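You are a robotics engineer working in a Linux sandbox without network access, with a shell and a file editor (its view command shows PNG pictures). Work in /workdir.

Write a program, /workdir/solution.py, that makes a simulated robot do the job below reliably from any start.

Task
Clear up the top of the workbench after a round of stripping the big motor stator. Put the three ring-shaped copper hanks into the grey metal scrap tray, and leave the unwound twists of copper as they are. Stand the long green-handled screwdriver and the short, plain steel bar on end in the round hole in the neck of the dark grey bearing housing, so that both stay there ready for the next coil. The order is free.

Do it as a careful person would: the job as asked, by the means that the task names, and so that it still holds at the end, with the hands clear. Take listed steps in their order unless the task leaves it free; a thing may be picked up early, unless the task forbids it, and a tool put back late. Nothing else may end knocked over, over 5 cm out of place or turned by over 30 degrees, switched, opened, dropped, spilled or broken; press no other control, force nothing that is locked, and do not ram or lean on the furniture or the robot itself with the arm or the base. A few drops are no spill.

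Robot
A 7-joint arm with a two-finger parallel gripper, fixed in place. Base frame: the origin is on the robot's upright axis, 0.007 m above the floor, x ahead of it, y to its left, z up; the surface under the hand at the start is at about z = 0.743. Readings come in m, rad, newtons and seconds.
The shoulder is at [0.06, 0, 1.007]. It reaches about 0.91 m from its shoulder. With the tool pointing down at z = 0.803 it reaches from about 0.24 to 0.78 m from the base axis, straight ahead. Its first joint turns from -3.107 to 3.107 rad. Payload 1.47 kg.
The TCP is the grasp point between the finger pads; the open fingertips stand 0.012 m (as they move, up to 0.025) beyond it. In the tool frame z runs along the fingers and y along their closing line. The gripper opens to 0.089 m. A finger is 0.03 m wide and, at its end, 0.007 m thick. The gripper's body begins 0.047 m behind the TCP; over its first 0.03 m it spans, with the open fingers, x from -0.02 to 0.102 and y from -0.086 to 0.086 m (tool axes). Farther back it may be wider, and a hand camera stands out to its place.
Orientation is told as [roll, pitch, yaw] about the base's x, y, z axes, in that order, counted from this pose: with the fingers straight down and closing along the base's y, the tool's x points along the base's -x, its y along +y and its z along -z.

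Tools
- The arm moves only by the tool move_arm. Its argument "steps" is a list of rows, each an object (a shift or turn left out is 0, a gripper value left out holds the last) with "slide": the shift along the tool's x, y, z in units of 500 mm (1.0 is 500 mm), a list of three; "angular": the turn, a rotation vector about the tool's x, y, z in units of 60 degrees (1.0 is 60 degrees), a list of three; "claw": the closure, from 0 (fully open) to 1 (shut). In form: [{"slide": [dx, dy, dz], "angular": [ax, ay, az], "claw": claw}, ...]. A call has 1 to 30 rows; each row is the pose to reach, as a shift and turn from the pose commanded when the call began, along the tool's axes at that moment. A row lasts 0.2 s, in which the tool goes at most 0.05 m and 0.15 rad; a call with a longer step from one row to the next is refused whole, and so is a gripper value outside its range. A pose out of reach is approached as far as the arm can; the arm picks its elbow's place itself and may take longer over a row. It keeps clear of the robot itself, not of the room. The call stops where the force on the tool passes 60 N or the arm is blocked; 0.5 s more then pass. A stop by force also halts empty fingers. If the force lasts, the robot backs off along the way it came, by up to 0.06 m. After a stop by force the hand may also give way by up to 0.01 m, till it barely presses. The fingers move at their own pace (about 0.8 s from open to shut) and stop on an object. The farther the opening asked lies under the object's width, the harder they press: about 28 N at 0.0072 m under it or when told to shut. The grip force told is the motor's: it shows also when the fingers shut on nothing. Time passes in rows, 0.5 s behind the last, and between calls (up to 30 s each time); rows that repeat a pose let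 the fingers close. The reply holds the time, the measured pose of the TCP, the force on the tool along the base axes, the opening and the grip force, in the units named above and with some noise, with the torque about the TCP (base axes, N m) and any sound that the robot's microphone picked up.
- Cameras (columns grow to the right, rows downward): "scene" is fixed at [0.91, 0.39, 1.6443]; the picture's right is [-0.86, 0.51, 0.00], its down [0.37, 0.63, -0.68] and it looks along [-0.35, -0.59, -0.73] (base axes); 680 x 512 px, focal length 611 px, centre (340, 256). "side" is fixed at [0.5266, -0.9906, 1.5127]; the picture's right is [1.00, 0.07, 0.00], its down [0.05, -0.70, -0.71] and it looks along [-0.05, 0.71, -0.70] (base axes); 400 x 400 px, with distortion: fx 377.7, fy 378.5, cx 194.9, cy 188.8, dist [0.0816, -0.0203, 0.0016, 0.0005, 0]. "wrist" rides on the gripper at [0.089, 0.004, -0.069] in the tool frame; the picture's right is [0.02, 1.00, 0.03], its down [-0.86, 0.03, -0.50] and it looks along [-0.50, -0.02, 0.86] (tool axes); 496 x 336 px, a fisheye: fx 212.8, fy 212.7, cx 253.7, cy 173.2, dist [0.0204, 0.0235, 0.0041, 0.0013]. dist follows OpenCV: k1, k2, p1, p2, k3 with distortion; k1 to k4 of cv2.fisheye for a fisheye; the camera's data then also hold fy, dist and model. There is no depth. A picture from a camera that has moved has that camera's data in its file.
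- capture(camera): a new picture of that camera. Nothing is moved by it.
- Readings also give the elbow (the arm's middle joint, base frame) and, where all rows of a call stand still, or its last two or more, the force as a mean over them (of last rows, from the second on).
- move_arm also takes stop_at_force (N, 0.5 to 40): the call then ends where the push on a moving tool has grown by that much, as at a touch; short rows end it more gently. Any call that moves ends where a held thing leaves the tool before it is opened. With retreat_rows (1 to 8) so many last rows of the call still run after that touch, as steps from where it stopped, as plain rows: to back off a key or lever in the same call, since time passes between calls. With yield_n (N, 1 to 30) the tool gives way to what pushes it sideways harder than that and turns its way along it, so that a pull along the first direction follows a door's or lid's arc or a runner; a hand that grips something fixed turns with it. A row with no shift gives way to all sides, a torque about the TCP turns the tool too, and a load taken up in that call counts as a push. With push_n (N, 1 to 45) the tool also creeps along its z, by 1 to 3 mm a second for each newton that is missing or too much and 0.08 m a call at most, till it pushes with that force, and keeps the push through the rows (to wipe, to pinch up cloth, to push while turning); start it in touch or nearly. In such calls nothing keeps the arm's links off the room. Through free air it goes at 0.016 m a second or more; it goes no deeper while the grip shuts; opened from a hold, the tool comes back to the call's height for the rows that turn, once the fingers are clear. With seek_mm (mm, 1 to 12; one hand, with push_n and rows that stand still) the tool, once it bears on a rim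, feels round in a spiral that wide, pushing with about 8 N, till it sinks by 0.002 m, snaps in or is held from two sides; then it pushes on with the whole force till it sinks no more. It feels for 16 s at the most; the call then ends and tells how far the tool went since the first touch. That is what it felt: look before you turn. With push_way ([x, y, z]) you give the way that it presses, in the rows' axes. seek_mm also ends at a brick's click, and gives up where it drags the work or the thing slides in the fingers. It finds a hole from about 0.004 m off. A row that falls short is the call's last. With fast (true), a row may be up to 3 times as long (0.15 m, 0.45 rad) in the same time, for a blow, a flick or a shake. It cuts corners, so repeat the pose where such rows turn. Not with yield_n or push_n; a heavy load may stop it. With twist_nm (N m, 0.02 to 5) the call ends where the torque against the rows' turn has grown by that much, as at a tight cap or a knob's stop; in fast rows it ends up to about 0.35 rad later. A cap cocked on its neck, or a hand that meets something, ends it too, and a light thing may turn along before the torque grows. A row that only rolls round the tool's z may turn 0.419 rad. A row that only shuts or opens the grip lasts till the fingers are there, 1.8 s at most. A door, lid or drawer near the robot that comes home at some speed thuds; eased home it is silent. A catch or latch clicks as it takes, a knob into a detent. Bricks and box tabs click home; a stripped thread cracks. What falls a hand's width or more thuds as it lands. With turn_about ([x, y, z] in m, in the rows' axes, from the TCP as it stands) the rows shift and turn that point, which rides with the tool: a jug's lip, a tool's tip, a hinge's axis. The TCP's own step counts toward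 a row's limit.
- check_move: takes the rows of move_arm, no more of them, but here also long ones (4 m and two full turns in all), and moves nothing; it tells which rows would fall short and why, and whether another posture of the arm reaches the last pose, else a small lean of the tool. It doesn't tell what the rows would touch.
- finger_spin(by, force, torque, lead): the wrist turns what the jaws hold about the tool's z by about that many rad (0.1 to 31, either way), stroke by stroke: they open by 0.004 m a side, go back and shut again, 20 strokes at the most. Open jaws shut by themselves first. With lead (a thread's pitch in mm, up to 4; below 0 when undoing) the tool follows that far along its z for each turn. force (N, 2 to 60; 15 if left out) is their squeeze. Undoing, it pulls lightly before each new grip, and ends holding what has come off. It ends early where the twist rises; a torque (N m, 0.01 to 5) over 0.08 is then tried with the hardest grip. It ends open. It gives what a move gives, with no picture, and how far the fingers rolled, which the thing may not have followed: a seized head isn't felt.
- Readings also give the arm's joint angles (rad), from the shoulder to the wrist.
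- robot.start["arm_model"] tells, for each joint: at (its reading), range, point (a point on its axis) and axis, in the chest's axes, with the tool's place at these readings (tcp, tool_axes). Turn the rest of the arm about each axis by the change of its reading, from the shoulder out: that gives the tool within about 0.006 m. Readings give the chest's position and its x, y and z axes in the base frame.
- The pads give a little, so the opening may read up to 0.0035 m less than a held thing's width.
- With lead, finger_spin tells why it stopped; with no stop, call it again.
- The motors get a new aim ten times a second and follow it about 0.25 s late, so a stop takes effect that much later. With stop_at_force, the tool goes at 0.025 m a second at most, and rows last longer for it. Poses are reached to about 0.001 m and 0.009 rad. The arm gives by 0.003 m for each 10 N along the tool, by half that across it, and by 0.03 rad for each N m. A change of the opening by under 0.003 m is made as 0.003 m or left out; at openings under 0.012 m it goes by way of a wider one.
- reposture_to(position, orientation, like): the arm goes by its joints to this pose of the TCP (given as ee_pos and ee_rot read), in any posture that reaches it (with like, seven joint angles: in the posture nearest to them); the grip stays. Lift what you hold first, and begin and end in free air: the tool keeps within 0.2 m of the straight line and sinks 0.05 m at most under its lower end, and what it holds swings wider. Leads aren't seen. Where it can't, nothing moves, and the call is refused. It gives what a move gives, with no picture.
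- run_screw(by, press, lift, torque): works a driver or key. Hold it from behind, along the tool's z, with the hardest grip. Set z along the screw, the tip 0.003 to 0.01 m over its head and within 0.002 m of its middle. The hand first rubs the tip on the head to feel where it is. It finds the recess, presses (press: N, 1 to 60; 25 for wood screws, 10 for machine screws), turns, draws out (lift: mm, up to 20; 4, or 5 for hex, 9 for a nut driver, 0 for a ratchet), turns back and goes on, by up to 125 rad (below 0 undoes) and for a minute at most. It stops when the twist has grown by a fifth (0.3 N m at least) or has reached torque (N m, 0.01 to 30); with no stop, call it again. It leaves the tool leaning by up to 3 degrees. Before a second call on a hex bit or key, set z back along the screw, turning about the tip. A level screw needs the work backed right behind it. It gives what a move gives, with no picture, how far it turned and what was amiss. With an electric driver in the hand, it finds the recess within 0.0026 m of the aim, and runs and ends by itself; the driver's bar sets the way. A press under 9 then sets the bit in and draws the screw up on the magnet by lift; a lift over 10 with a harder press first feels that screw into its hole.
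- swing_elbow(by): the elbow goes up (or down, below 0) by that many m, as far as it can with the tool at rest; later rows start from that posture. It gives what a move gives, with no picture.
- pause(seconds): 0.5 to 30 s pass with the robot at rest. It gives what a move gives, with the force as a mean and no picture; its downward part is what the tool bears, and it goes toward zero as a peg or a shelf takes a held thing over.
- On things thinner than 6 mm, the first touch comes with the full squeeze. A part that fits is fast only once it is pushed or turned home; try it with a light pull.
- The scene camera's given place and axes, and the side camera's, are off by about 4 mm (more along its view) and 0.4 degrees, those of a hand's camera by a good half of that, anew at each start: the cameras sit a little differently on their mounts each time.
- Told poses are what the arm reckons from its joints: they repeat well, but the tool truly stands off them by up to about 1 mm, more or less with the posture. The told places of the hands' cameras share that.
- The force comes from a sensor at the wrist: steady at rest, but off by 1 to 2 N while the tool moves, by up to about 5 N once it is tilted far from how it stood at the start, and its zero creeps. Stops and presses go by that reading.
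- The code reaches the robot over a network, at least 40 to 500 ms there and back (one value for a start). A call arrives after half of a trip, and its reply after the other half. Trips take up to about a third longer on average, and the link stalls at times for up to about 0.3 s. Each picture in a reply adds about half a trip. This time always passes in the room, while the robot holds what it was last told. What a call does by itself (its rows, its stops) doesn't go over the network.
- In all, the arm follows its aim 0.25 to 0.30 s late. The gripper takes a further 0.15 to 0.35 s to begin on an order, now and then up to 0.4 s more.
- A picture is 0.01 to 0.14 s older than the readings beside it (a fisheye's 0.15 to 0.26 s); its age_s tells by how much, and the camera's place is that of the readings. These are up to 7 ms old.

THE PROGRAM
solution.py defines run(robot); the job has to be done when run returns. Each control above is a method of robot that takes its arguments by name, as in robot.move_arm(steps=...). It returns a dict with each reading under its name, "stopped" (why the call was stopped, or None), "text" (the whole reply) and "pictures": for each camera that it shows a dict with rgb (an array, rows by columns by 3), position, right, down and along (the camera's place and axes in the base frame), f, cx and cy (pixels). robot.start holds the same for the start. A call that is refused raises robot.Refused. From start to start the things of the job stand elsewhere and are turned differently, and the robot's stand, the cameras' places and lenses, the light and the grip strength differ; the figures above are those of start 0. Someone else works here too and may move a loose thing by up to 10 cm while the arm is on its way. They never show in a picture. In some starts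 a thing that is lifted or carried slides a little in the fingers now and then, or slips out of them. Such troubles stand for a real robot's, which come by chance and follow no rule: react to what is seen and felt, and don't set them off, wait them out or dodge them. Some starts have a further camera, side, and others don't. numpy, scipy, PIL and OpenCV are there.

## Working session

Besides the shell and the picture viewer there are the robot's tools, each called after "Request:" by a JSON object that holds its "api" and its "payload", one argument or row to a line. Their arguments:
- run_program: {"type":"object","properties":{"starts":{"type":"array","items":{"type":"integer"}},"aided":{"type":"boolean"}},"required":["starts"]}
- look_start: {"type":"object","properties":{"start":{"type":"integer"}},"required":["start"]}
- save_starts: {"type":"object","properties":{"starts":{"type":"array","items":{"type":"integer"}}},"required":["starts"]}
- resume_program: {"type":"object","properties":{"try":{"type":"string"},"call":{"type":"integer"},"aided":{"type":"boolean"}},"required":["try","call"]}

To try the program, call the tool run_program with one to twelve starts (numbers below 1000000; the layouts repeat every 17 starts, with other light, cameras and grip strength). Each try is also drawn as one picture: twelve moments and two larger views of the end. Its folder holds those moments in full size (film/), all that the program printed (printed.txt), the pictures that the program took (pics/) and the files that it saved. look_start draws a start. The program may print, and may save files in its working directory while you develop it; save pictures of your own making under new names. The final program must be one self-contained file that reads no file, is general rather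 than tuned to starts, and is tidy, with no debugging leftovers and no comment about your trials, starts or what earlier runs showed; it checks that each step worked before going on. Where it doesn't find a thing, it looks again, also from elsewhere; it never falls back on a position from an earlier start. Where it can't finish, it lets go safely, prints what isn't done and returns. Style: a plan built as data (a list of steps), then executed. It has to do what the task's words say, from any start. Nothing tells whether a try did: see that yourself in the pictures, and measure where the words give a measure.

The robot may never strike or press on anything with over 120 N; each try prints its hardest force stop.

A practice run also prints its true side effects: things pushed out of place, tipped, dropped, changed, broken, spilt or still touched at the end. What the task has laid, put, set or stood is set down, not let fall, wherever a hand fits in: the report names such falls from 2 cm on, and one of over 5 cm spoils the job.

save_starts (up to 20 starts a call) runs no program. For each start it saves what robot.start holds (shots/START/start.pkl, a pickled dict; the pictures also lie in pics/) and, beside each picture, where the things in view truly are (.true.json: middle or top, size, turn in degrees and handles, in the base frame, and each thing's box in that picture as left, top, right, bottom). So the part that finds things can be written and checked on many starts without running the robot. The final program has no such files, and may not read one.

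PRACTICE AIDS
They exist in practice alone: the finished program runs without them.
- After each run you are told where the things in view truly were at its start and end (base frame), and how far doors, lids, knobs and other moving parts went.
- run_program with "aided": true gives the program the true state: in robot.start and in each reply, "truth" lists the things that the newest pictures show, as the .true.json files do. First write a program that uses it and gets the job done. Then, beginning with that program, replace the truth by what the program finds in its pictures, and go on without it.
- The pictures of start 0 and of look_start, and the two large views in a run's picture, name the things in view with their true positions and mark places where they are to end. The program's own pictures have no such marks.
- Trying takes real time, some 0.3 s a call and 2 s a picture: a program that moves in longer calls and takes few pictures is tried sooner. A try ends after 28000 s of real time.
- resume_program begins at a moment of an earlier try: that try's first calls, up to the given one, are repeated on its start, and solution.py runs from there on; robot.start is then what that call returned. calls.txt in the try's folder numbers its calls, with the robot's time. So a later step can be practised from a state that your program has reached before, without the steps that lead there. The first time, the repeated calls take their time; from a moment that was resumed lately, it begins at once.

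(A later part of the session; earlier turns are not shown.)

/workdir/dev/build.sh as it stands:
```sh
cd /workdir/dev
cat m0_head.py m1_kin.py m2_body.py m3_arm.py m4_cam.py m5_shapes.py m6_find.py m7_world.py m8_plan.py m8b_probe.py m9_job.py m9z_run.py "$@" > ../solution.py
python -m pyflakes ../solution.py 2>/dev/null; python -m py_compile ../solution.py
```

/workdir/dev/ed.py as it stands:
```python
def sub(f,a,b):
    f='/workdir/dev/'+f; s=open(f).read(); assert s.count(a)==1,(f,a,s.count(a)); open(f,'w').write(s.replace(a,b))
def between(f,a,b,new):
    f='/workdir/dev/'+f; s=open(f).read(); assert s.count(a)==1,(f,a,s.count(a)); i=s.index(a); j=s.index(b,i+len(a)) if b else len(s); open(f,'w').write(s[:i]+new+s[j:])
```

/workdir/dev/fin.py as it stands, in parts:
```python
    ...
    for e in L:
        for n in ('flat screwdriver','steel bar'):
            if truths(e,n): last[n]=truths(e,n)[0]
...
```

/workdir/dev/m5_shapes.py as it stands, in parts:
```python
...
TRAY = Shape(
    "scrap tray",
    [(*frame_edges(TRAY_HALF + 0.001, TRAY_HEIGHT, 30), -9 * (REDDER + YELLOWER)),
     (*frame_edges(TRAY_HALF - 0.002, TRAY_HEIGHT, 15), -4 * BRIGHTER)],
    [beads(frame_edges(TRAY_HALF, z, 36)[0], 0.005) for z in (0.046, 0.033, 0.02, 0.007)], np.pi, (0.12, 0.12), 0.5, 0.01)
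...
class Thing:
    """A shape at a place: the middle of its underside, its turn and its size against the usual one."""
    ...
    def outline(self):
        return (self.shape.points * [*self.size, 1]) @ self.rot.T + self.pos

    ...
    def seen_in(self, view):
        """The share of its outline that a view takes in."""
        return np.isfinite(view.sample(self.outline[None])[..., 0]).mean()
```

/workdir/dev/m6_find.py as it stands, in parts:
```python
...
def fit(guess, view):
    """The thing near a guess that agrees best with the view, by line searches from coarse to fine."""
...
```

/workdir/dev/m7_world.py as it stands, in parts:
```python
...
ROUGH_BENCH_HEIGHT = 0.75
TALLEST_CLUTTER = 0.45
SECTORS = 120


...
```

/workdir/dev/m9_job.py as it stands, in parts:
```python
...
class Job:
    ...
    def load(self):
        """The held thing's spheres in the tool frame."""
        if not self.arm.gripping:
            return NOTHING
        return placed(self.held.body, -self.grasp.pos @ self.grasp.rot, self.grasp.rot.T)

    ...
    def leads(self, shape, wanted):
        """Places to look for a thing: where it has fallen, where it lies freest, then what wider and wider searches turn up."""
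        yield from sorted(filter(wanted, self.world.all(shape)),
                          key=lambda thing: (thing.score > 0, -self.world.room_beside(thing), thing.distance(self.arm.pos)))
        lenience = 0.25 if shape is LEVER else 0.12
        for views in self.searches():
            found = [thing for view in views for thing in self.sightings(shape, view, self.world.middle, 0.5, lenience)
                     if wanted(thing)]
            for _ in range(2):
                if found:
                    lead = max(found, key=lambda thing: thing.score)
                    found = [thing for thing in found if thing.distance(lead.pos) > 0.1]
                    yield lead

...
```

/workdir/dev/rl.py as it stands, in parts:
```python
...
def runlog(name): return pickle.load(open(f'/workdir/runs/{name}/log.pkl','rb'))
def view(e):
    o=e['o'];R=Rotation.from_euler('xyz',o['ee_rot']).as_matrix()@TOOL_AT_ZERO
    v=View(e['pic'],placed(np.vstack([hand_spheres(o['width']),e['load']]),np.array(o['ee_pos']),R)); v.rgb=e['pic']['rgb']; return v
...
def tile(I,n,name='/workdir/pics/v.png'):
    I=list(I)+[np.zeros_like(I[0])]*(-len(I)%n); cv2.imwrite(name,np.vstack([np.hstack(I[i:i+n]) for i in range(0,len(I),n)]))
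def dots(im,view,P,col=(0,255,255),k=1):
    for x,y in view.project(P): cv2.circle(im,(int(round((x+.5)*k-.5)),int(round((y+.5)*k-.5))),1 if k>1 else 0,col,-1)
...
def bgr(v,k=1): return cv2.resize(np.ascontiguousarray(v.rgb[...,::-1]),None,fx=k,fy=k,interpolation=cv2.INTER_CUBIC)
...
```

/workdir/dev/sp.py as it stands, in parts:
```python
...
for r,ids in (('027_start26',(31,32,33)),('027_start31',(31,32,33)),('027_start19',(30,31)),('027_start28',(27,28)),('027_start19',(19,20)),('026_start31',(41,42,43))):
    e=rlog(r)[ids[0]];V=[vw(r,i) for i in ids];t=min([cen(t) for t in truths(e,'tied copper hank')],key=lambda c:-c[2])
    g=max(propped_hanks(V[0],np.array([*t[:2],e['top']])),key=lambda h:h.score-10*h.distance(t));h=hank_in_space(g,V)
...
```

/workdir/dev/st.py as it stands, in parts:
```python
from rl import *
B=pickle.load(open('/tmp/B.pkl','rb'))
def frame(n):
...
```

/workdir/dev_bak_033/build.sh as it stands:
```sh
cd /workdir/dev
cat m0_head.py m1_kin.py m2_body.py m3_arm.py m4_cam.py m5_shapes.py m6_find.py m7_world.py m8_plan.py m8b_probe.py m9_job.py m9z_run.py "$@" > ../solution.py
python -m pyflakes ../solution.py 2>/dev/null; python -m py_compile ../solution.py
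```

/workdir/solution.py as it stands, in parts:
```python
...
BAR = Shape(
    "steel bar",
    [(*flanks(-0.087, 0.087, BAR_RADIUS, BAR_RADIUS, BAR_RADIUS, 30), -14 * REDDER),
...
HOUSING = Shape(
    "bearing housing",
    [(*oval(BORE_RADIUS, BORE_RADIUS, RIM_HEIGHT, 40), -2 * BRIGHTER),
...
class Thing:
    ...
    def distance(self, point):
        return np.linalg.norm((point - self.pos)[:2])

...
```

View /tmp/a.png

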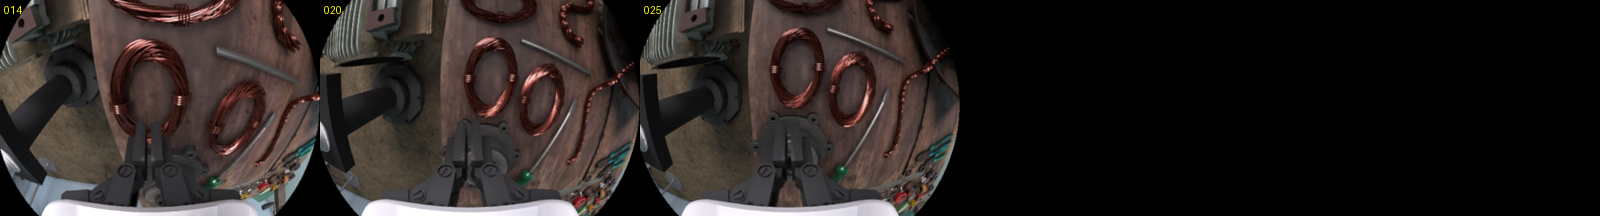

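```bash
cd /workdir/dev; cat > t1.py <<'E'
from rl import *
L=runlog('068_start1040'); I=[]
tray=Thing(TRAY,np.array([0.598,0.646,0.744]),np.radians(94),np.array([1.011,1.072]))
for k in (14,15,17,21,22,24):
    v=view(L[k]); im=bgr(v); f=fit(tray,v); print(k,'seen %.2f'%tray.seen_in(v),'fit %.2f'%f.score,f.pos, v.position)
    dots(im,v,tray.outline[::4]); I.append(cv2.resize(im,(496,360)))
tile(I,3,'/tmp/a.png')
E
python t1.py
```

```text
14 seen 0.55 fit 0.19 [0.592 0.638 0.744] [ 0.8   -0.58   1.851]
15 seen 0.83 fit 0.33 [0.595 0.636 0.744] [ 1.182 -0.021  1.609]
17 seen 0.53 fit 0.33 [0.622 0.634 0.744] [0.628 0.273 1.14 ]
21 seen 0.32 fit 0.21 [0.592 0.606 0.744] [ 0.613 -0.091  1.131]
22 seen 0.58 fit 0.39 [0.6   0.612 0.744] [0.522 0.441 1.133]
24 seen 1.00 fit 0.61 [0.597 0.645 0.744] [0.648 0.444 1.225]
```

View /tmp/a.png

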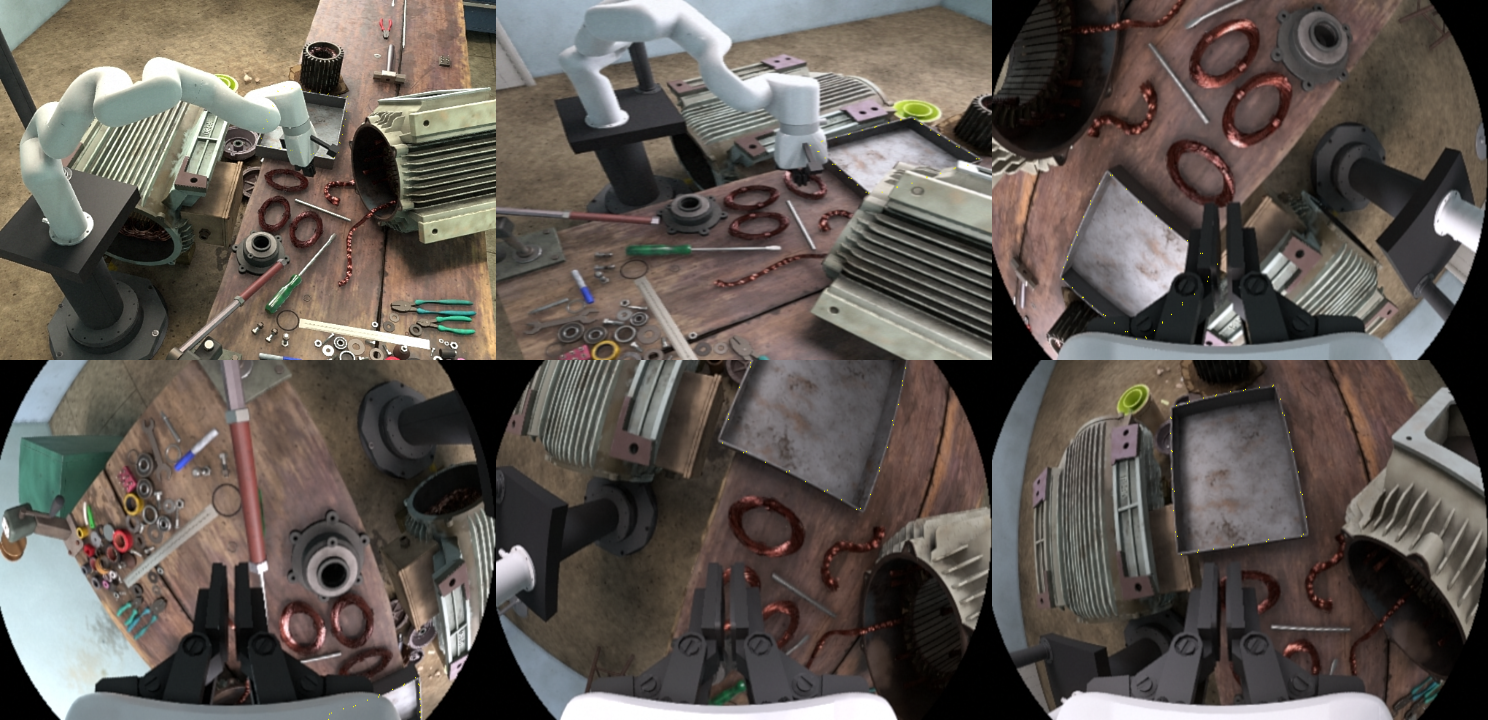

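```bash
cd /workdir/dev; python - <<'E'
from ed import *
sub('m9_job.py','''                     if wanted(thing)]
''','''                     if wanted(thing) and thing.distance(self.world.shoulder) > OWN_GROUND]
''')
sub('m7_world.py','''TALLEST_CLUTTER = 0.45
''','''TALLEST_CLUTTER = 0.45
OWN_GROUND = 0.35
''')
import pickle,numpy as np
B=pickle.load(open('/tmp/B.pkl','rb'))
it=B.items() if isinstance(B,dict) else enumerate(B)
print(sorted(round(min(np.hypot(t['centre'][0]-0.06,t['centre'][1]) for k,t in b.items() if 'centre' in t and k[0] in('tied copper hank','bearing housing','steel bar','flat screwdriver')),2) for n,b in it))
E
sh build.sh; wc ../solution.py; awk 'length>125' ../solution.py | wc -l; cp ../solution.py ../solution_v3.bak
```

```text
[np.float64(0.24), np.float64(0.47), np.float64(0.49), np.float64(0.49), np.float64(0.5), np.float64(0.51), np.float64(0.53), np.float64(0.54), np.float64(0.54), np.float64(0.55), np.float64(0.56), np.float64(0.56), np.float64(0.58), np.float64(0.6), np.float64(0.62), np.float64(0.62), np.float64(0.63)]
 1541  8915 75152 ../solution.py
1
```

Request:
{"api": "run_program", "payload": {
  "starts": [1042,1043,1044,1045,1046,1047,1048,1049,1050,1051,1052,1053]
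}}

```text
start 1042: the program ran to its end; ended at 518 s after 232 calls; force stops 0; side effects: none; picture: runs/069_start1042/film.png
truly, at the start (base frame, m): tied copper hank middle [0.55, 0.37, 0.77], turned -15.0 degrees; copper scrap tray top [0.545, 0.639, 0.761], turned -90.0 degrees; tied copper hank middle [0.542, 0.217, 0.77], turned -84.0 degrees; tied copper hank middle [0.65, 0.185, 0.77], turned -91.0 degrees; flat screwdriver middle [0.683, 0.05, 0.77], turned 68.0 degrees; steel bar middle [0.681, 0.279, 0.764], turned -11.0 degrees; bearing housing middle [0.551, 0.054, 0.794], turned -98.0 degrees; pulled copper coil middle [0.72, 0.387, 0.767]; copper scrap tray middle [0.545, 0.639, 0.785], turned -90.0 degrees
truly, at the end (base frame, m): tied copper hank middle [0.607, 0.55, 0.773], turned -92.0 degrees; copper scrap tray top [0.544, 0.64, 0.761], turned -90.0 degrees; tied copper hank middle [0.484, 0.671, 0.773], turned 91.0 degrees; tied copper hank middle [0.497, 0.538, 0.773], turned 153.0 degrees; flat screwdriver middle [0.544, 0.006, 0.909], turned 82.0 degrees; steel bar middle [0.567, 0.056, 0.864], turned 1.0 degrees; bearing housing middle [0.551, 0.054, 0.794], turned -98.0 degrees; half drawn copper coil middle [0.832, 0.227, 0.794]; pulled copper coil middle [0.72, 0.387, 0.767]; 21 mm shim ring middle [0.73, -0.028, 0.76], turned -74.0 degrees; press lever middle [0.544, -0.19, 0.937], turned to -0.0 degrees (shut 0.0, open 100.0); hex nut middle [0.724, -0.069, 0.767], turned -86.0 degrees; burnt copper coil middle [0.936, 0.431, 1.017]; burnt copper coil middle [0.905, 0.474, 0.981]; burnt copper coil middle [0.98, 0.368, 1.004]; rubber sealing ring middle [0.663, -0.102, 0.76], turned -89.0 degrees
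truly, parts that move: press lever turns from 0 (shut) to 100 (open) degrees: -0 at the start, -0 to -0 on the way, -0 at the end; press ram slides from 0 (shut) to 38 (open) mm: -0 at the start, -0 to -0 on the way, -0 at the end
1 of 3 hanks in the tray: it has left the fingers
2 of 3 hanks in the tray: it has left the fingers
3 of 3 hanks in the tray: not seen
All done.

start 1043: the program ran to its end; ended at 441 s after 201 calls; force stops 0; side effects: none; picture: runs/069_start1043/film.png
truly, at the start (base frame, m): tied copper hank middle [0.198, 0.637, 0.769], turned -144.0 degrees; copper scrap tray top [0.036, 0.822, 0.76], turned -42.0 degrees; tied copper hank middle [0.288, 0.499, 0.769], turned -49.0 degrees; tied copper hank middle [0.403, 0.555, 0.769], turned -33.0 degrees; flat screwdriver middle [0.526, 0.489, 0.769], turned 115.0 degrees; steel bar middle [0.36, 0.651, 0.763], turned 36.0 degrees; press lever middle [0.605, 0.228, 0.937], turned to -0.0 degrees (shut 0.0, open 100.0); press ram middle [0.665, 0.15, 0.859], slid to -0.0 (shut 0.0, open 0.038); bearing housing middle [0.434, 0.397, 0.794], turned -53.0 degrees; bolt and nut middle [0.627, 0.264, 0.765], turned -79.0 degrees; bolt and nut middle [0.641, 0.318, 0.765], turned -64.0 degrees; rubber sealing ring middle [0.623, 0.375, 0.759], turned -42.0 degrees; bolt and nut middle [0.673, 0.335, 0.766], turned -59.0 degrees; marker pen middle [0.702, 0.306, 0.765], turned -127.0 degrees; hex nut middle [0.659, 0.458, 0.762], turned -31.0 degrees; 36 mm shim ring middle [0.749, 0.323, 0.759], turned -42.0 degrees
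truly, at the end (base frame, m): tied copper hank middle [0.124, 0.78, 0.788], turned 93.0 degrees; copper scrap tray top [0.036, 0.822, 0.76], turned -42.0 degrees; tied copper hank middle [0.089, 0.747, 0.772], turned -102.0 degrees; tied copper hank middle [-0.024, 0.808, 0.772], turned 97.0 degrees; flat screwdriver middle [0.464, 0.359, 0.909], turned 130.0 degrees; steel bar middle [0.442, 0.41, 0.864], turned 37.0 degrees; bearing housing middle [0.434, 0.397, 0.794], turned -53.0 degrees; half drawn copper coil middle [0.502, 0.724, 0.793]; pulled copper coil middle [0.309, 0.754, 0.766]; press lever middle [0.605, 0.228, 0.937], turned to -0.0 degrees (shut 0.0, open 100.0); burnt copper coil middle [0.425, 0.941, 1.017]; rubber sealing ring middle [0.623, 0.375, 0.759], turned -42.0 degrees; 21 mm shim ring middle [0.656, 0.479, 0.759], turned 15.0 degrees; burnt copper coil middle [0.373, 0.948, 0.98]; hex nut middle [0.659, 0.458, 0.762], turned -31.0 degrees; burnt copper coil middle [0.501, 0.928, 1.004]
truly, parts that move: press lever turns from 0 (shut) to 100 (open) degrees: -0 at the start, -0 to -0 on the way, -0 at the end; press ram slides from 0 (shut) to 38 (open) mm: -0 at the start, -0 to -0 on the way, -0 at the end
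the bench felt: the hank isn't where it was
All done.

start 1044: the program ran to its end; ended at 742 s after 372 calls; force stops 6, the hardest at 90 N; side effects: none; picture: runs/069_start1044/film.png
truly, at the start (base frame, m): tied copper hank middle [0.24, 0.411, 0.763], turned 174.0 degrees; copper scrap tray top [0.276, 0.658, 0.755], turned -84.0 degrees; tied copper hank middle [0.259, 0.269, 0.763], turned -82.0 degrees; tied copper hank middle [0.391, 0.228, 0.763], turned -93.0 degrees; flat screwdriver middle [0.421, 0.093, 0.765], turned 70.0 degrees; bearing housing bore top [0.285, 0.094, 0.768], turned -103.0 degrees; steel bar middle [0.404, 0.315, 0.758], turned -6.0 degrees; press lever middle [0.305, -0.163, 0.932], turned to -0.0 degrees (shut 0.0, open 100.0); bearing housing middle [0.285, 0.094, 0.789], turned -103.0 degrees; rubber sealing ring middle [0.423, -0.051, 0.756], turned -114.0 degrees; 21 mm shim ring middle [0.506, -0.002, 0.754], turned -123.0 degrees; bolt and nut middle [0.427, -0.128, 0.779], turned 99.0 degrees; bolt and nut middle [0.293, -0.105, 0.772], turned 71.0 degrees; bolt and nut middle [0.391, -0.12, 0.761], turned -106.0 degrees; hex bolt middle [0.523, -0.08, 0.758], turned 61.0 degrees; hex nut middle [0.502, -0.104, 0.757], turned -80.0 degrees
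truly, at the end (base frame, m): tied copper hank middle [0.323, 0.647, 0.766], turned 155.0 degrees; copper scrap tray top [0.276, 0.658, 0.755], turned -84.0 degrees; tied copper hank middle [0.224, 0.725, 0.766], turned 36.0 degrees; tied copper hank middle [0.247, 0.563, 0.766], turned -175.0 degrees; flat screwdriver middle [0.352, 0.023, 0.772], turned -176.0 degrees; bearing housing bore top [0.285, 0.094, 0.768], turned -103.0 degrees; steel bar middle [0.255, 0.096, 0.849], turned -1.0 degrees; half drawn copper coil middle [0.549, 0.279, 0.789]; pulled copper coil middle [0.434, 0.426, 0.762]; bearing housing middle [0.285, 0.094, 0.789], turned -103.0 degrees; burnt copper coil middle [0.646, 0.488, 1.012]; burnt copper coil middle [0.611, 0.528, 0.976]; burnt copper coil middle [0.694, 0.428, 0.999]; motor stator middle [0.673, 0.454, 0.962], turned -55.0 degrees; burnt copper coil middle [0.716, 0.384, 0.95]; burnt copper coil middle [0.597, 0.556, 0.914]
truly, parts that move: press lever turns from 0 (shut) to 100 (open) degrees: -0 at the start, -0 to 3 on the way, -0 at the end; press ram slides from 0 (shut) to 38 (open) mm: -0 at the start, -0 to -0 on the way, -0 at the end
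the press lever found: the press lever wasn't found
the press lever found: the press lever wasn't found
2 of 3 hanks in the tray: it has left the fingers
the screwdriver standing in the housing: it has left the fingers
the screwdriver standing in the housing: it has left the fingers
the screwdriver standing in the housing: the fingers didn't close on the screwdriver
the screwdriver standing in the housing: the fingers didn't close on the screwdriver
the screwdriver standing in the housing: the fingers didn't close on the screwdriver
the screwdriver standing in the housing: the fingers didn't close on the screwdriver
the screwdriver standing in the housing: not seen
the screwdriver standing in the housing: stopped in row 9: the force on the tool passed its limit at 90 N (the readings are from after the stop); the commanded pose is now the measured one
the screwdriver standing in the housing: stopped in row 5: the force on the tool passed its limit at 77 N (the readings are from after the stop); the commanded pose is now the measured one
the screwdriver standing in the housing: stopped in row 6: the force on the tool passed its limit at 60 N (the readings are from after the stop); the commanded pose is now the measured one
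the screwdriver standing in the housing: stopped in row 8: the force on the tool passed its limit at 74 N (the readings are from after the stop); the commanded pose is now the measured one
the screwdriver standing in the housing: stopped in row 10: the force on the tool passed its limit at 83 N (the readings are from after the stop); the commanded pose is now the measured one
the steel bar standing in the housing: stopped in row 6: the force on the tool passed its limit at 77 N (the readings are from after the stop); the commanded pose is now the measured one
the steel bar standing in the housing: it has left the fingers
Not done: the screwdriver standing in the housing

start 1045: the program ran to its end; ended at 498 s after 201 calls; force stops 0; side effects: none; picture: runs/069_start1045/film.png
truly, at the start (base frame, m): tied copper hank middle [0.57, 0.306, 0.757], turned -178.0 degrees; copper scrap tray top [0.617, 0.548, 0.748], turned -89.0 degrees; tied copper hank middle [0.533, 0.172, 0.757], turned -91.0 degrees; tied copper hank middle [0.673, 0.105, 0.757], turned -98.0 degrees; flat screwdriver middle [0.716, -0.027, 0.757], turned 65.0 degrees; bearing housing bore top [0.574, -0.025, 0.761], turned -99.0 degrees; steel bar middle [0.717, 0.196, 0.751], turned -11.0 degrees
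truly, at the end (base frame, m): tied copper hank middle [0.582, 0.604, 0.76], turned -151.0 degrees; copper scrap tray top [0.617, 0.548, 0.748], turned -89.0 degrees; tied copper hank middle [0.565, 0.464, 0.76], turned -89.0 degrees; tied copper hank middle [0.664, 0.517, 0.76], turned -115.0 degrees; flat screwdriver middle [0.569, -0.074, 0.897], turned 86.0 degrees; bearing housing bore top [0.574, -0.026, 0.761], turned -99.0 degrees; steel bar middle [0.59, -0.024, 0.852], turned 80.0 degrees; pulled copper coil middle [0.756, 0.304, 0.754]; bearing housing middle [0.574, -0.026, 0.782], turned -99.0 degrees; copper scrap tray middle [0.617, 0.548, 0.774], turned -89.0 degrees; half drawn copper coil middle [0.867, 0.144, 0.781]; burnt copper coil middle [0.941, 0.391, 0.969]; burnt copper coil middle [0.929, 0.421, 0.906]; burnt copper coil middle [0.929, 0.412, 0.869]
truly, parts that move: press lever turns from 0 (shut) to 100 (open) degrees: -0 at the start, -0 to -0 on the way, -0 at the end; press ram slides from 0 (shut) to 38 (open) mm: -0 at the start, -0 to -0 on the way, -0 at the end
2 of 3 hanks in the tray: it has left the fingers
All done.

start 1046: the program ran to its end; ended at 426 s after 181 calls; force stops 0; side effects: none; picture: runs/069_start1046/film.png
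truly, at the start (base frame, m): tied copper hank middle [0.553, 0.242, 0.768], turned -175.0 degrees; copper scrap tray top [0.561, 0.492, 0.759], turned -93.0 degrees; tied copper hank middle [0.518, 0.086, 0.768], turned -106.0 degrees; tied copper hank middle [0.628, 0.041, 0.768], turned -90.0 degrees; flat screwdriver middle [0.655, -0.098, 0.768], turned 66.0 degrees; steel bar middle [0.671, 0.132, 0.762], turned -15.0 degrees; bearing housing middle [0.526, -0.083, 0.793], turned -80.0 degrees; press lever middle [0.503, -0.326, 0.936], turned to -0.0 degrees (shut 0.0, open 100.0); bolt and nut middle [0.557, -0.286, 0.775], turned 85.0 degrees; bolt and nut middle [0.595, -0.296, 0.776], turned 34.0 degrees; rubber sealing ring middle [0.627, -0.246, 0.759], turned -93.0 degrees; 21 mm shim ring middle [0.688, -0.215, 0.758], turned -112.0 degrees; press ram middle [0.481, -0.422, 0.858], slid to -0.0 (shut 0.0, open 0.038); bolt and nut middle [0.628, -0.31, 0.765], turned -109.0 degrees; marker pen middle [0.624, -0.351, 0.764], turned -177.0 degrees; hex nut middle [0.707, -0.279, 0.761], turned -55.0 degrees
truly, at the end (base frame, m): tied copper hank middle [0.5, 0.419, 0.771], turned -123.0 degrees; copper scrap tray top [0.561, 0.492, 0.759], turned -93.0 degrees; tied copper hank middle [0.522, 0.558, 0.771], turned -3.0 degrees; tied copper hank middle [0.616, 0.452, 0.771], turned -63.0 degrees; flat screwdriver middle [0.507, -0.128, 0.908], turned 69.0 degrees; steel bar middle [0.541, -0.079, 0.863], turned 87.0 degrees; bearing housing middle [0.526, -0.083, 0.793], turned -80.0 degrees; half drawn copper coil middle [0.818, 0.07, 0.792]; pulled copper coil middle [0.718, 0.238, 0.765]; press lever middle [0.503, -0.326, 0.936], turned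 to -0.0 degrees (shut 0.0, open 100.0); 21 mm shim ring middle [0.688, -0.215, 0.758], turned -112.0 degrees; rubber sealing ring middle [0.627, -0.246, 0.759], turned -93.0 degrees; burnt copper coil middle [0.936, 0.268, 1.016]; burnt copper coil middle [0.908, 0.312, 0.979]; bolt and nut middle [0.557, -0.286, 0.775], turned 85.0 degrees; burnt copper coil middle [0.975, 0.201, 1.003]
truly, parts that move: press lever turns from 0 (shut) to 100 (open) degrees: -0 at the start, -0 to -0 on the way, -0 at the end; press ram slides from 0 (shut) to 38 (open) mm: -0 at the start, -0 to -0 on the way, -0 at the end
All done.

start 1047: the program ran to its end; ended at 640 s after 304 calls; force stops 0; side effects: none; picture: runs/069_start1047/film.png
truly, at the start (base frame, m): tied copper hank middle [0.712, 0.296, 0.756], turned 14.0 degrees; copper scrap tray top [0.689, 0.541, 0.748], turned -91.0 degrees; tied copper hank middle [0.68, 0.159, 0.756], turned -78.0 degrees; tied copper hank middle [0.783, 0.083, 0.756], turned -77.0 degrees; flat screwdriver middle [0.813, -0.048, 0.757], turned 67.0 degrees; bearing housing bore top [0.674, -0.04, 0.761], turned -92.0 degrees; steel bar middle [0.824, 0.184, 0.751], turned -13.0 degrees
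truly, at the end (base frame, m): tied copper hank middle [0.726, 0.454, 0.759], turned 53.0 degrees; copper scrap tray top [0.689, 0.541, 0.748], turned -91.0 degrees; tied copper hank middle [0.626, 0.458, 0.759], turned 57.0 degrees; tied copper hank middle [0.628, 0.565, 0.759], turned 54.0 degrees; flat screwdriver middle [0.649, -0.081, 0.896], turned 60.0 degrees; bearing housing bore top [0.674, -0.04, 0.761], turned -92.0 degrees; steel bar middle [0.672, -0.166, 0.781], turned -85.0 degrees; bearing housing middle [0.674, -0.04, 0.781], turned -92.0 degrees; pulled copper coil middle [0.868, 0.29, 0.754]; half drawn copper coil middle [0.973, 0.124, 0.781]; press lever middle [0.668, -0.279, 0.924], turned to -0.0 degrees (shut 0.0, open 100.0)
truly, parts that move: press lever turns from 0 (shut) to 100 (open) degrees: -0 at the start, -0 to -0 on the way, -0 at the end; press ram slides from 0 (shut) to 38 (open) mm: -0 at the start, -0 to -0 on the way, -0 at the end
the screwdriver standing in the housing: it has left the fingers
the screwdriver standing in the housing: it has left the fingers
the steel bar standing in the housing: not seen
the steel bar standing in the housing: no free pose is in reach
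the steel bar standing in the housing: no free pose is in reach
the steel bar standing in the housing: no free pose is in reach
the steel bar standing in the housing: no free pose is in reach
the steel bar standing in the housing: no free pose is in reach
the steel bar standing in the housing: not seen
the steel bar standing in the housing: no free pose is in reach
the steel bar standing in the housing: no free pose is in reach
the steel bar standing in the housing: no free pose is in reach
the steel bar standing in the housing: no free pose is in reach
the steel bar standing in the housing: no free pose is in reach
Not done: the steel bar standing in the housing

start 1048: the program ran to its end; ended at 675 s after 297 calls; force stops 0; side effects: none; picture: runs/069_start1048/film.png
truly, at the start (base frame, m): tied copper hank middle [0.704, 0.267, 0.754], turned -18.0 degrees; copper scrap tray top [0.704, 0.5, 0.745], turned -93.0 degrees; tied copper hank middle [0.665, 0.129, 0.754], turned -83.0 degrees; tied copper hank middle [0.779, 0.046, 0.754], turned -91.0 degrees; flat screwdriver middle [0.812, -0.082, 0.754], turned 61.0 degrees; bearing housing bore top [0.685, -0.077, 0.758], turned -78.0 degrees; steel bar middle [0.828, 0.14, 0.748], turned -15.0 degrees
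truly, at the end (base frame, m): tied copper hank middle [0.656, 0.55, 0.757], turned -2.0 degrees; copper scrap tray top [0.704, 0.5, 0.745], turned -93.0 degrees; tied copper hank middle [0.639, 0.431, 0.757], turned 58.0 degrees; tied copper hank middle [0.755, 0.421, 0.757], turned -147.0 degrees; flat screwdriver middle [0.692, -0.126, 0.894], turned 95.0 degrees; steel bar middle [0.671, -0.075, 0.849], turned -81.0 degrees; bearing housing middle [0.686, -0.078, 0.779], turned -78.0 degrees; pulled copper coil middle [0.875, 0.245, 0.751]; press lever middle [0.659, -0.318, 0.922], turned to -0.0 degrees (shut 0.0, open 100.0); half drawn copper coil middle [0.975, 0.077, 0.778]; rubber sealing ring middle [0.784, -0.239, 0.745], turned -93.0 degrees; bolt and nut middle [0.719, -0.268, 0.751], turned -117.0 degrees
truly, parts that move: press lever turns from 0 (shut) to 100 (open) degrees: -0 at the start, -0 to -0 on the way, -0 at the end; press ram slides from 0 (shut) to 38 (open) mm: -0 at the start, -0 to -0 on the way, -0 at the end
2 of 3 hanks in the tray: the arm fell short of its pose
2 of 3 hanks in the tray: not seen
2 of 3 hanks in the tray: not seen
2 of 3 hanks in the tray: not seen
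All done.

start 1049: the program ran to its end; ended at 481 s after 192 calls; force stops 0; side effects: none; picture: runs/069_start1049/film.png
truly, at the start (base frame, m): tied copper hank middle [0.612, -0.331, 0.768], turned -52.0 degrees; copper scrap tray top [0.808, -0.148, 0.758], turned -141.0 degrees; tied copper hank middle [0.471, -0.367, 0.768], turned -146.0 degrees; tied copper hank middle [0.512, -0.491, 0.768], turned -127.0 degrees; flat screwdriver middle [0.439, -0.602, 0.768], turned 17.0 degrees; bearing housing bore top [0.346, -0.502, 0.771], turned -137.0 degrees; steel bar middle [0.609, -0.468, 0.761], turned -63.0 degrees
truly, at the end (base frame, m): tied copper hank middle [0.763, -0.249, 0.771], turned 9.0 degrees; copper scrap tray top [0.808, -0.148, 0.758], turned -141.0 degrees; tied copper hank middle [0.718, -0.154, 0.771], turned 9.0 degrees; tied copper hank middle [0.832, -0.075, 0.771], turned -86.0 degrees; flat screwdriver middle [0.304, -0.525, 0.907], turned 27.0 degrees; bearing housing bore top [0.345, -0.502, 0.771], turned -137.0 degrees; steel bar middle [0.356, -0.513, 0.862], turned 129.0 degrees; pulled copper coil middle [0.719, -0.434, 0.764]; bearing housing middle [0.345, -0.502, 0.792], turned -137.0 degrees; half drawn copper coil middle [0.659, -0.619, 0.791]; burnt copper coil middle [0.9, -0.528, 0.979]; burnt copper coil middle [0.885, -0.579, 1.015]; copper scrap tray middle [0.808, -0.148, 0.785], turned -141.0 degrees; burnt copper coil middle [0.917, -0.501, 0.917]; burnt copper coil middle [0.91, -0.506, 0.879]; motor stator middle [0.871, -0.62, 0.965], turned -112.0 degrees
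truly, parts that move: press lever turns from 0 (shut) to 100 (open) degrees: -0 at the start, -0 to -0 on the way, -0 at the end; press ram slides from 0 (shut) to 38 (open) mm: -0 at the start, -0 to -0 on the way, -0 at the end
All done.

start 1050: the program ran to its end; ended at 450 s after 182 calls; force stops 0; side effects: none; picture: runs/069_start1050/film.png
truly, at the start (base frame, m): tied copper hank middle [0.577, -0.277, 0.752], turned -62.0 degrees; copper scrap tray top [0.8, -0.132, 0.744], turned -140.0 degrees; tied copper hank middle [0.465, -0.346, 0.752], turned -147.0 degrees; tied copper hank middle [0.487, -0.464, 0.752], turned -137.0 degrees; flat screwdriver middle [0.414, -0.569, 0.753], turned 14.0 degrees; steel bar middle [0.588, -0.43, 0.747], turned -62.0 degrees; press lever middle [0.137, -0.617, 0.92], turned to -0.0 degrees (shut 0.0, open 100.0); bearing housing middle [0.341, -0.46, 0.777], turned -132.0 degrees; press ram middle [0.052, -0.666, 0.843], slid to -0.0 (shut 0.0, open 0.038); bolt and nut middle [0.203, -0.63, 0.758], turned 43.0 degrees
truly, at the end (base frame, m): tied copper hank middle [0.704, -0.144, 0.755], turned 70.0 degrees; copper scrap tray top [0.8, -0.132, 0.744], turned -140.0 degrees; tied copper hank middle [0.806, -0.08, 0.755], turned -53.0 degrees; tied copper hank middle [0.784, -0.213, 0.755], turned -169.0 degrees; flat screwdriver middle [0.298, -0.48, 0.893], turned 25.0 degrees; steel bar middle [0.354, -0.468, 0.847], turned 4.0 degrees; bearing housing middle [0.341, -0.46, 0.777], turned -132.0 degrees; half drawn copper coil middle [0.642, -0.58, 0.777]; pulled copper coil middle [0.697, -0.393, 0.75]; press lever middle [0.137, -0.617, 0.92], turned to -0.0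 degrees (shut 0.0, open 100.0); 21 mm shim ring middle [0.373, -0.676, 0.743], turned -161.0 degrees; rubber sealing ring middle [0.28, -0.655, 0.743], turned -140.0 degrees; burnt copper coil middle [0.867, -0.533, 1.001]; bolt and nut middle [0.203, -0.63, 0.758], turned 43.0 degrees; burnt copper coil middle [0.881, -0.482, 0.964]; burnt copper coil middle [0.845, -0.607, 0.987]
truly, parts that move: press lever turns from 0 (shut) to 100 (open) degrees: -0 at the start, -0 to -0 on the way, -0 at the end; press ram slides from 0 (shut) to 38 (open) mm: -0 at the start, -0 to -0 on the way, -0 at the end
All done.

start 1051: the program ran to its end; ended at 421 s after 179 calls; force stops 0; side effects: none; picture: runs/069_start1051/film.png
truly, at the start (base frame, m): tied copper hank middle [0.152, 0.596, 0.768], turned 43.0 degrees; copper scrap tray top [-0.02, 0.776, 0.76], turned -41.0 degrees; tied copper hank middle [0.226, 0.482, 0.768], turned -28.0 degrees; tied copper hank middle [0.356, 0.522, 0.768], turned -47.0 degrees; flat screwdriver middle [0.477, 0.468, 0.769], turned 114.0 degrees; steel bar middle [0.309, 0.614, 0.762], turned 37.0 degrees; bearing housing middle [0.379, 0.372, 0.793], turned -32.0 degrees; pulled copper coil middle [0.255, 0.716, 0.766]; half drawn copper coil middle [0.448, 0.692, 0.793]
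truly, at the end (base frame, m): tied copper hank middle [-0.08, 0.786, 0.771], turned 79.0 degrees; copper scrap tray top [-0.02, 0.776, 0.76], turned -41.0 degrees; tied copper hank middle [0.008, 0.685, 0.771], turned -40.0 degrees; tied copper hank middle [0.048, 0.778, 0.771], turned -44.0 degrees; flat screwdriver middle [0.413, 0.338, 0.909], turned 133.0 degrees; steel bar middle [0.38, 0.387, 0.863], turned 12.0 degrees; bearing housing middle [0.379, 0.372, 0.793], turned -32.0 degrees; pulled copper coil middle [0.255, 0.716, 0.766]; half drawn copper coil middle [0.448, 0.692, 0.793]; press lever middle [0.565, 0.199, 0.936], turned to -0.0 degrees (shut 0.0, open 100.0); 21 mm shim ring middle [0.564, 0.414, 0.759], turned -35.0 degrees; rubber sealing ring middle [0.58, 0.346, 0.759], turned -41.0 degrees
truly, parts that move: press lever turns from 0 (shut) to 100 (open) degrees: -0 at the start, -0 to -0 on the way, -0 at the end; press ram slides from 0 (shut) to 38 (open) mm: -0 at the start, -0 to -0 on the way, -0 at the end
All done.

start 1052: the program ran to its end; ended at 575 s after 242 calls; force stops 0; side effects: none; picture: runs/069_start1052/film.png
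truly, at the start (base frame, m): tied copper hank middle [0.67, 0.275, 0.752], turned 13.0 degrees; copper scrap tray top [0.71, 0.529, 0.744], turned -94.0 degrees; tied copper hank middle [0.643, 0.125, 0.752], turned -82.0 degrees; tied copper hank middle [0.768, 0.087, 0.752], turned -97.0 degrees; flat screwdriver middle [0.789, -0.055, 0.753], turned 59.0 degrees; bearing housing bore top [0.655, -0.044, 0.757], turned -77.0 degrees; steel bar middle [0.81, 0.166, 0.747], turned -16.0 degrees
truly, at the end (base frame, m): tied copper hank middle [0.645, 0.426, 0.755], turned 112.0 degrees; copper scrap tray top [0.71, 0.529, 0.744], turned -94.0 degrees; tied copper hank middle [0.666, 0.53, 0.755], turned -9.0 degrees; tied copper hank middle [0.735, 0.428, 0.755], turned -94.0 degrees; flat screwdriver middle [0.668, -0.089, 0.895], turned 108.0 degrees; steel bar middle [0.639, -0.041, 0.848], turned -117.0 degrees; bearing housing middle [0.655, -0.044, 0.778], turned -77.0 degrees; press lever middle [0.63, -0.287, 0.921], turned to -0.0 degrees (shut 0.0, open 100.0); pulled copper coil middle [0.86, 0.271, 0.75]; half drawn copper coil middle [0.956, 0.1, 0.777]; rubber sealing ring middle [0.757, -0.211, 0.744], turned -94.0 degrees; bolt and nut middle [0.686, -0.249, 0.761], turned 57.0 degrees; 21 mm shim ring middle [0.839, -0.174, 0.743], turned -134.0 degrees
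truly, parts that move: press lever turns from 0 (shut) to 100 (open) degrees: -0 at the start, -0 to -0 on the way, -0 at the end; press ram slides from 0 (shut) to 38 (open) mm: -0 at the start, -0 to -0 on the way, -0 at the end
the screwdriver standing in the housing: it has left the fingers
the screwdriver standing in the housing: it has left the fingers
the steel bar standing in the housing: it has left the fingers
All done.

start 1053: the program ran to its end; ended at 414 s after 182 calls; force stops 0; side effects: none; picture: runs/069_start1053/film.png
truly, at the start (base frame, m): tied copper hank middle [0.588, -0.149, 0.761], turned -41.0 degrees; copper scrap tray top [0.771, 0.012, 0.753], turned -131.0 degrees; tied copper hank middle [0.469, -0.252, 0.761], turned -125.0 degrees; tied copper hank middle [0.521, -0.356, 0.761], turned -130.0 degrees; flat screwdriver middle [0.461, -0.481, 0.762], turned 25.0 degrees; bearing housing bore top [0.358, -0.398, 0.766], turned -118.0 degrees; steel bar middle [0.606, -0.315, 0.756], turned -53.0 degrees
truly, at the end (base frame, m): tied copper hank middle [0.681, -0.003, 0.764], turned 20.0 degrees; copper scrap tray top [0.771, 0.012, 0.753], turned -131.0 degrees; tied copper hank middle [0.778, 0.084, 0.764], turned -41.0 degrees; tied copper hank middle [0.755, -0.089, 0.764], turned -103.0 degrees; flat screwdriver middle [0.322, -0.429, 0.902], turned 42.0 degrees; bearing housing bore top [0.358, -0.398, 0.766], turned -118.0 degrees; steel bar middle [0.37, -0.408, 0.857], turned -53.0 degrees; pulled copper coil middle [0.709, -0.262, 0.759]; bearing housing middle [0.358, -0.398, 0.787], turned -118.0 degrees; half drawn copper coil middle [0.682, -0.455, 0.786]; burnt copper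 coil middle [0.904, -0.322, 0.974]; burnt copper coil middle [0.898, -0.375, 1.01]; burnt copper coil middle [0.915, -0.293, 0.911]; copper scrap tray middle [0.771, 0.012, 0.779], turned -131.0 degrees; burnt copper coil middle [0.909, -0.299, 0.874]; motor stator middle [0.891, -0.418, 0.959], turned -102.0 degrees
truly, parts that move: press lever turns from 0 (shut) to 100 (open) degrees: -0 at the start, -0 to -0 on the way, -0 at the end; press ram slides from 0 (shut) to 38 (open) mm: -0 at the start, -0 to -0 on the way, -0 at the end
All done.
```

View /workdir/runs/069_start1047/film.png

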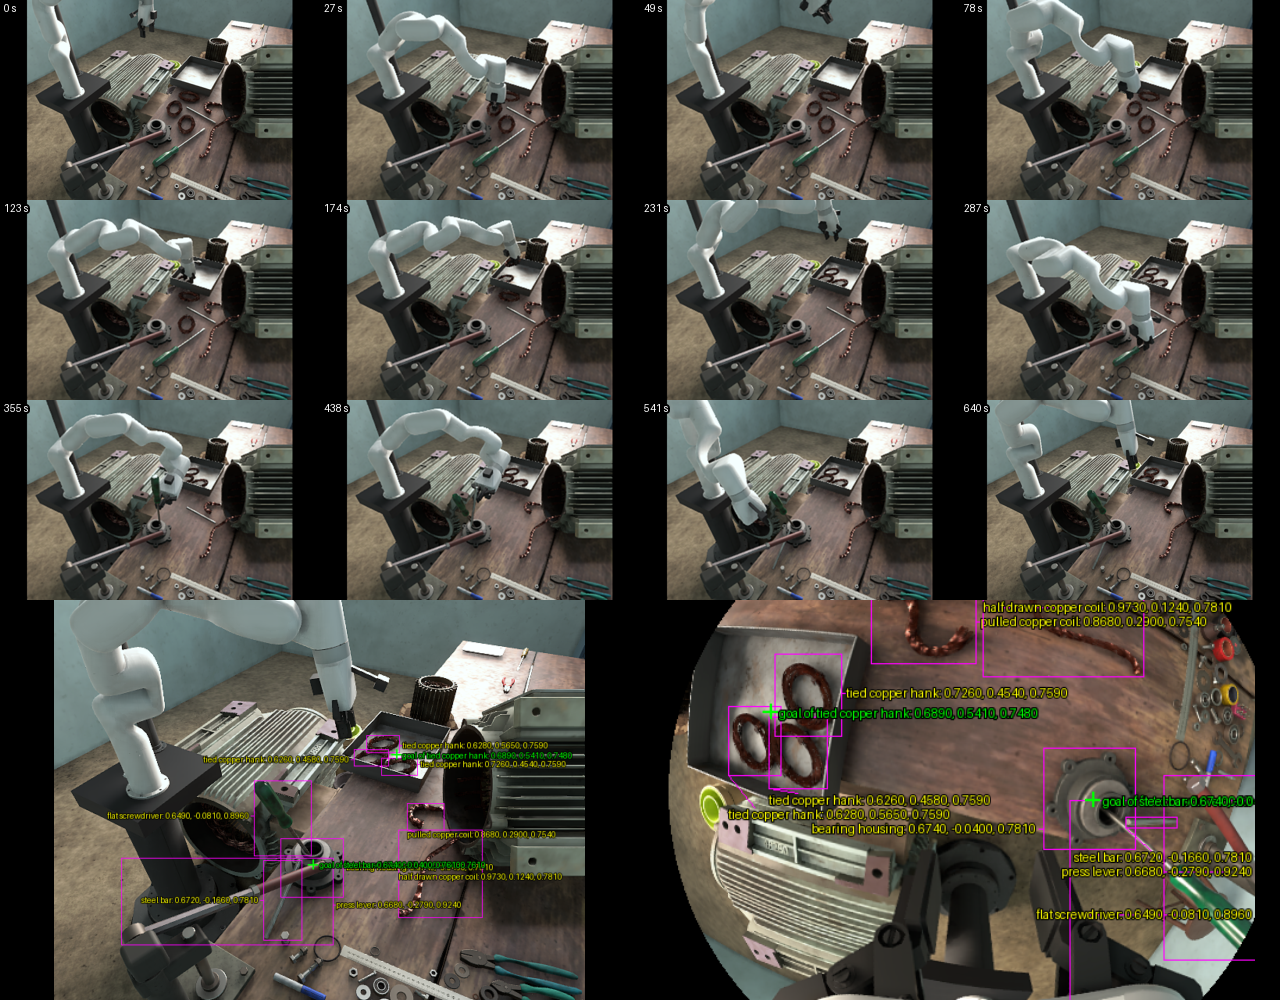

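```bash
cd /workdir/runs/069_start1047; ls; ls pics | grep png | tr '\n' ' '; sed -n '205,275p' calls.txt | cut -c1-150
```

```text
calls.txt
film
film.png
pics
printed.txt
solution.py
000_scene.png 000_side.png 000_wrist.png 005_wrist.png 010_wrist.png 014_wrist.png 022_wrist.png 024_scene.png 026_side.png 030_wrist.png 034_wrist.png 038_wrist.png 041_wrist.png 045_wrist.png 049_wrist.png 052_wrist.png 056_wrist.png 061_wrist.png 077_wrist.png 081_wrist.png 086_wrist.png 102_wrist.png 105_wrist.png 110_wrist.png 126_wrist.png 129_wrist.png 132_wrist.png 137_wrist.png 148_wrist.png 152_wrist.png 156_wrist.png 167_wrist.png 171_wrist.png 175_wrist.png 218_wrist.png 221_wrist.png 224_wrist.png 229_wrist.png 260_wrist.png 263_wrist.png 266_wrist.png 269_wrist.png 273_wrist.png 276_wrist.png 279_wrist.png 282_wrist.png 285_wrist.png 288_wrist.png 292_wrist.png 295_wrist.png 298_wrist.png 301_wrist.png 304_wrist.png 307_wrist.png 311_wrist.png 314_wrist.png 317_wrist.png 320_wrist.png 323_wrist.png 327_wrist.png 330_wrist.png 333_wrist.png 336_wrist.png 339_wrist.png 342_wrist.png 346_wrist.png 205 448.5 s move_arm
206 449.7 s move_arm
207 452.0 s move_arm
208 453.1 s move_arm
209 458.2 s move_arm
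210 460.3 s move_arm
211 462.0 s move_arm
212 467.3 s move_arm
213 468.7 s move_arm
214 470.2 s move_arm
215 471.2 s move_arm
216 475.1 s move_arm
217 476.4 s move_arm
218 478.1 s move_arm
219 482.0 s move_arm
220 487.0 s move_arm
221 488.2 s pause
222 488.4 s capture
223 495.1 s move_arm
224 496.3 s pause
225 496.4 s capture
226 501.6 s move_arm
227 502.8 s pause
228 503.0 s capture
229 506.7 s move_arm
230 507.9 s pause
231 508.0 s capture
232 512.3 s move_arm
233 513.5 s pause
234 513.6 s capture
235 515.9 s move_arm
236 517.1 s pause
237 517.3 s capture
238 520.5 s move_arm
239 521.7 s pause
240 521.9 s capture
241 525.5 s move_arm
242 526.6 s pause
243 526.8 s capture
244 530.4 s move_arm
245 531.6 s pause
246 531.8 s capture
247 535.9 s move_arm
248 537.1 s pause
249 537.2 s capture
250 540.8 s move_arm
251 542.1 s pause
252 542.3 s capture
253 546.4 s move_arm
254 547.6 s pause
255 547.7 s capture
256 551.1 s move_arm
257 552.3 s pause
258 552.4 s capture
259 557.8 s move_arm
260 559.0 s pause
261 559.2 s capture
262 563.7 s move_arm
263 564.9 s pause
264 565.0 s capture
265 567.9 s move_arm
266 569.1 s pause
267 569.3 s capture
268 575.0 s move_arm
269 576.1 s pause
270 576.3 s capture
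271 578.8 s move_arm
272 580.0 s pause
273 580.1 s capture
274 583.3 s move_arm
275 584.4 s pause
```

```bash
cd /workdir/dev; sed -i 's/^OWN_GROUND = 0.35/OWN_GROUND = 0.17/' m7_world.py; sh build.sh dbg.py; ls ../runs/069_start1047/film; sed -n '192,220p' ../runs/069_start1047/calls.txt | tr '\n' ';'
```

```text
00_0s.png
01_27s.png
02_49s.png
03_78s.png
04_123s.png
05_174s.png
06_231s.png
07_287s.png
08_355s.png
09_438s.png
10_541s.png
11_640s.png
192 417.5 s move_arm;193 418.7 s pause;194 419.1 s capture;195 422.7 s move_arm;196 425.1 s move_arm;197 426.0 s move_arm;198 427.8 s move_arm;199 430.8 s move_arm;200 438.1 s move_arm;201 439.4 s move_arm;202 444.9 s move_arm;203 446.1 s move_arm;204 447.6 s move_arm;205 448.5 s move_arm;206 449.7 s move_arm;207 452.0 s move_arm;208 453.1 s move_arm;209 458.2 s move_arm;210 460.3 s move_arm;211 462.0 s move_arm;212 467.3 s move_arm;213 468.7 s move_arm;214 470.2 s move_arm;215 471.2 s move_arm;216 475.1 s move_arm;217 476.4 s move_arm;218 478.1 s move_arm;219 482.0 s move_arm;220 487.0 s move_arm;
```

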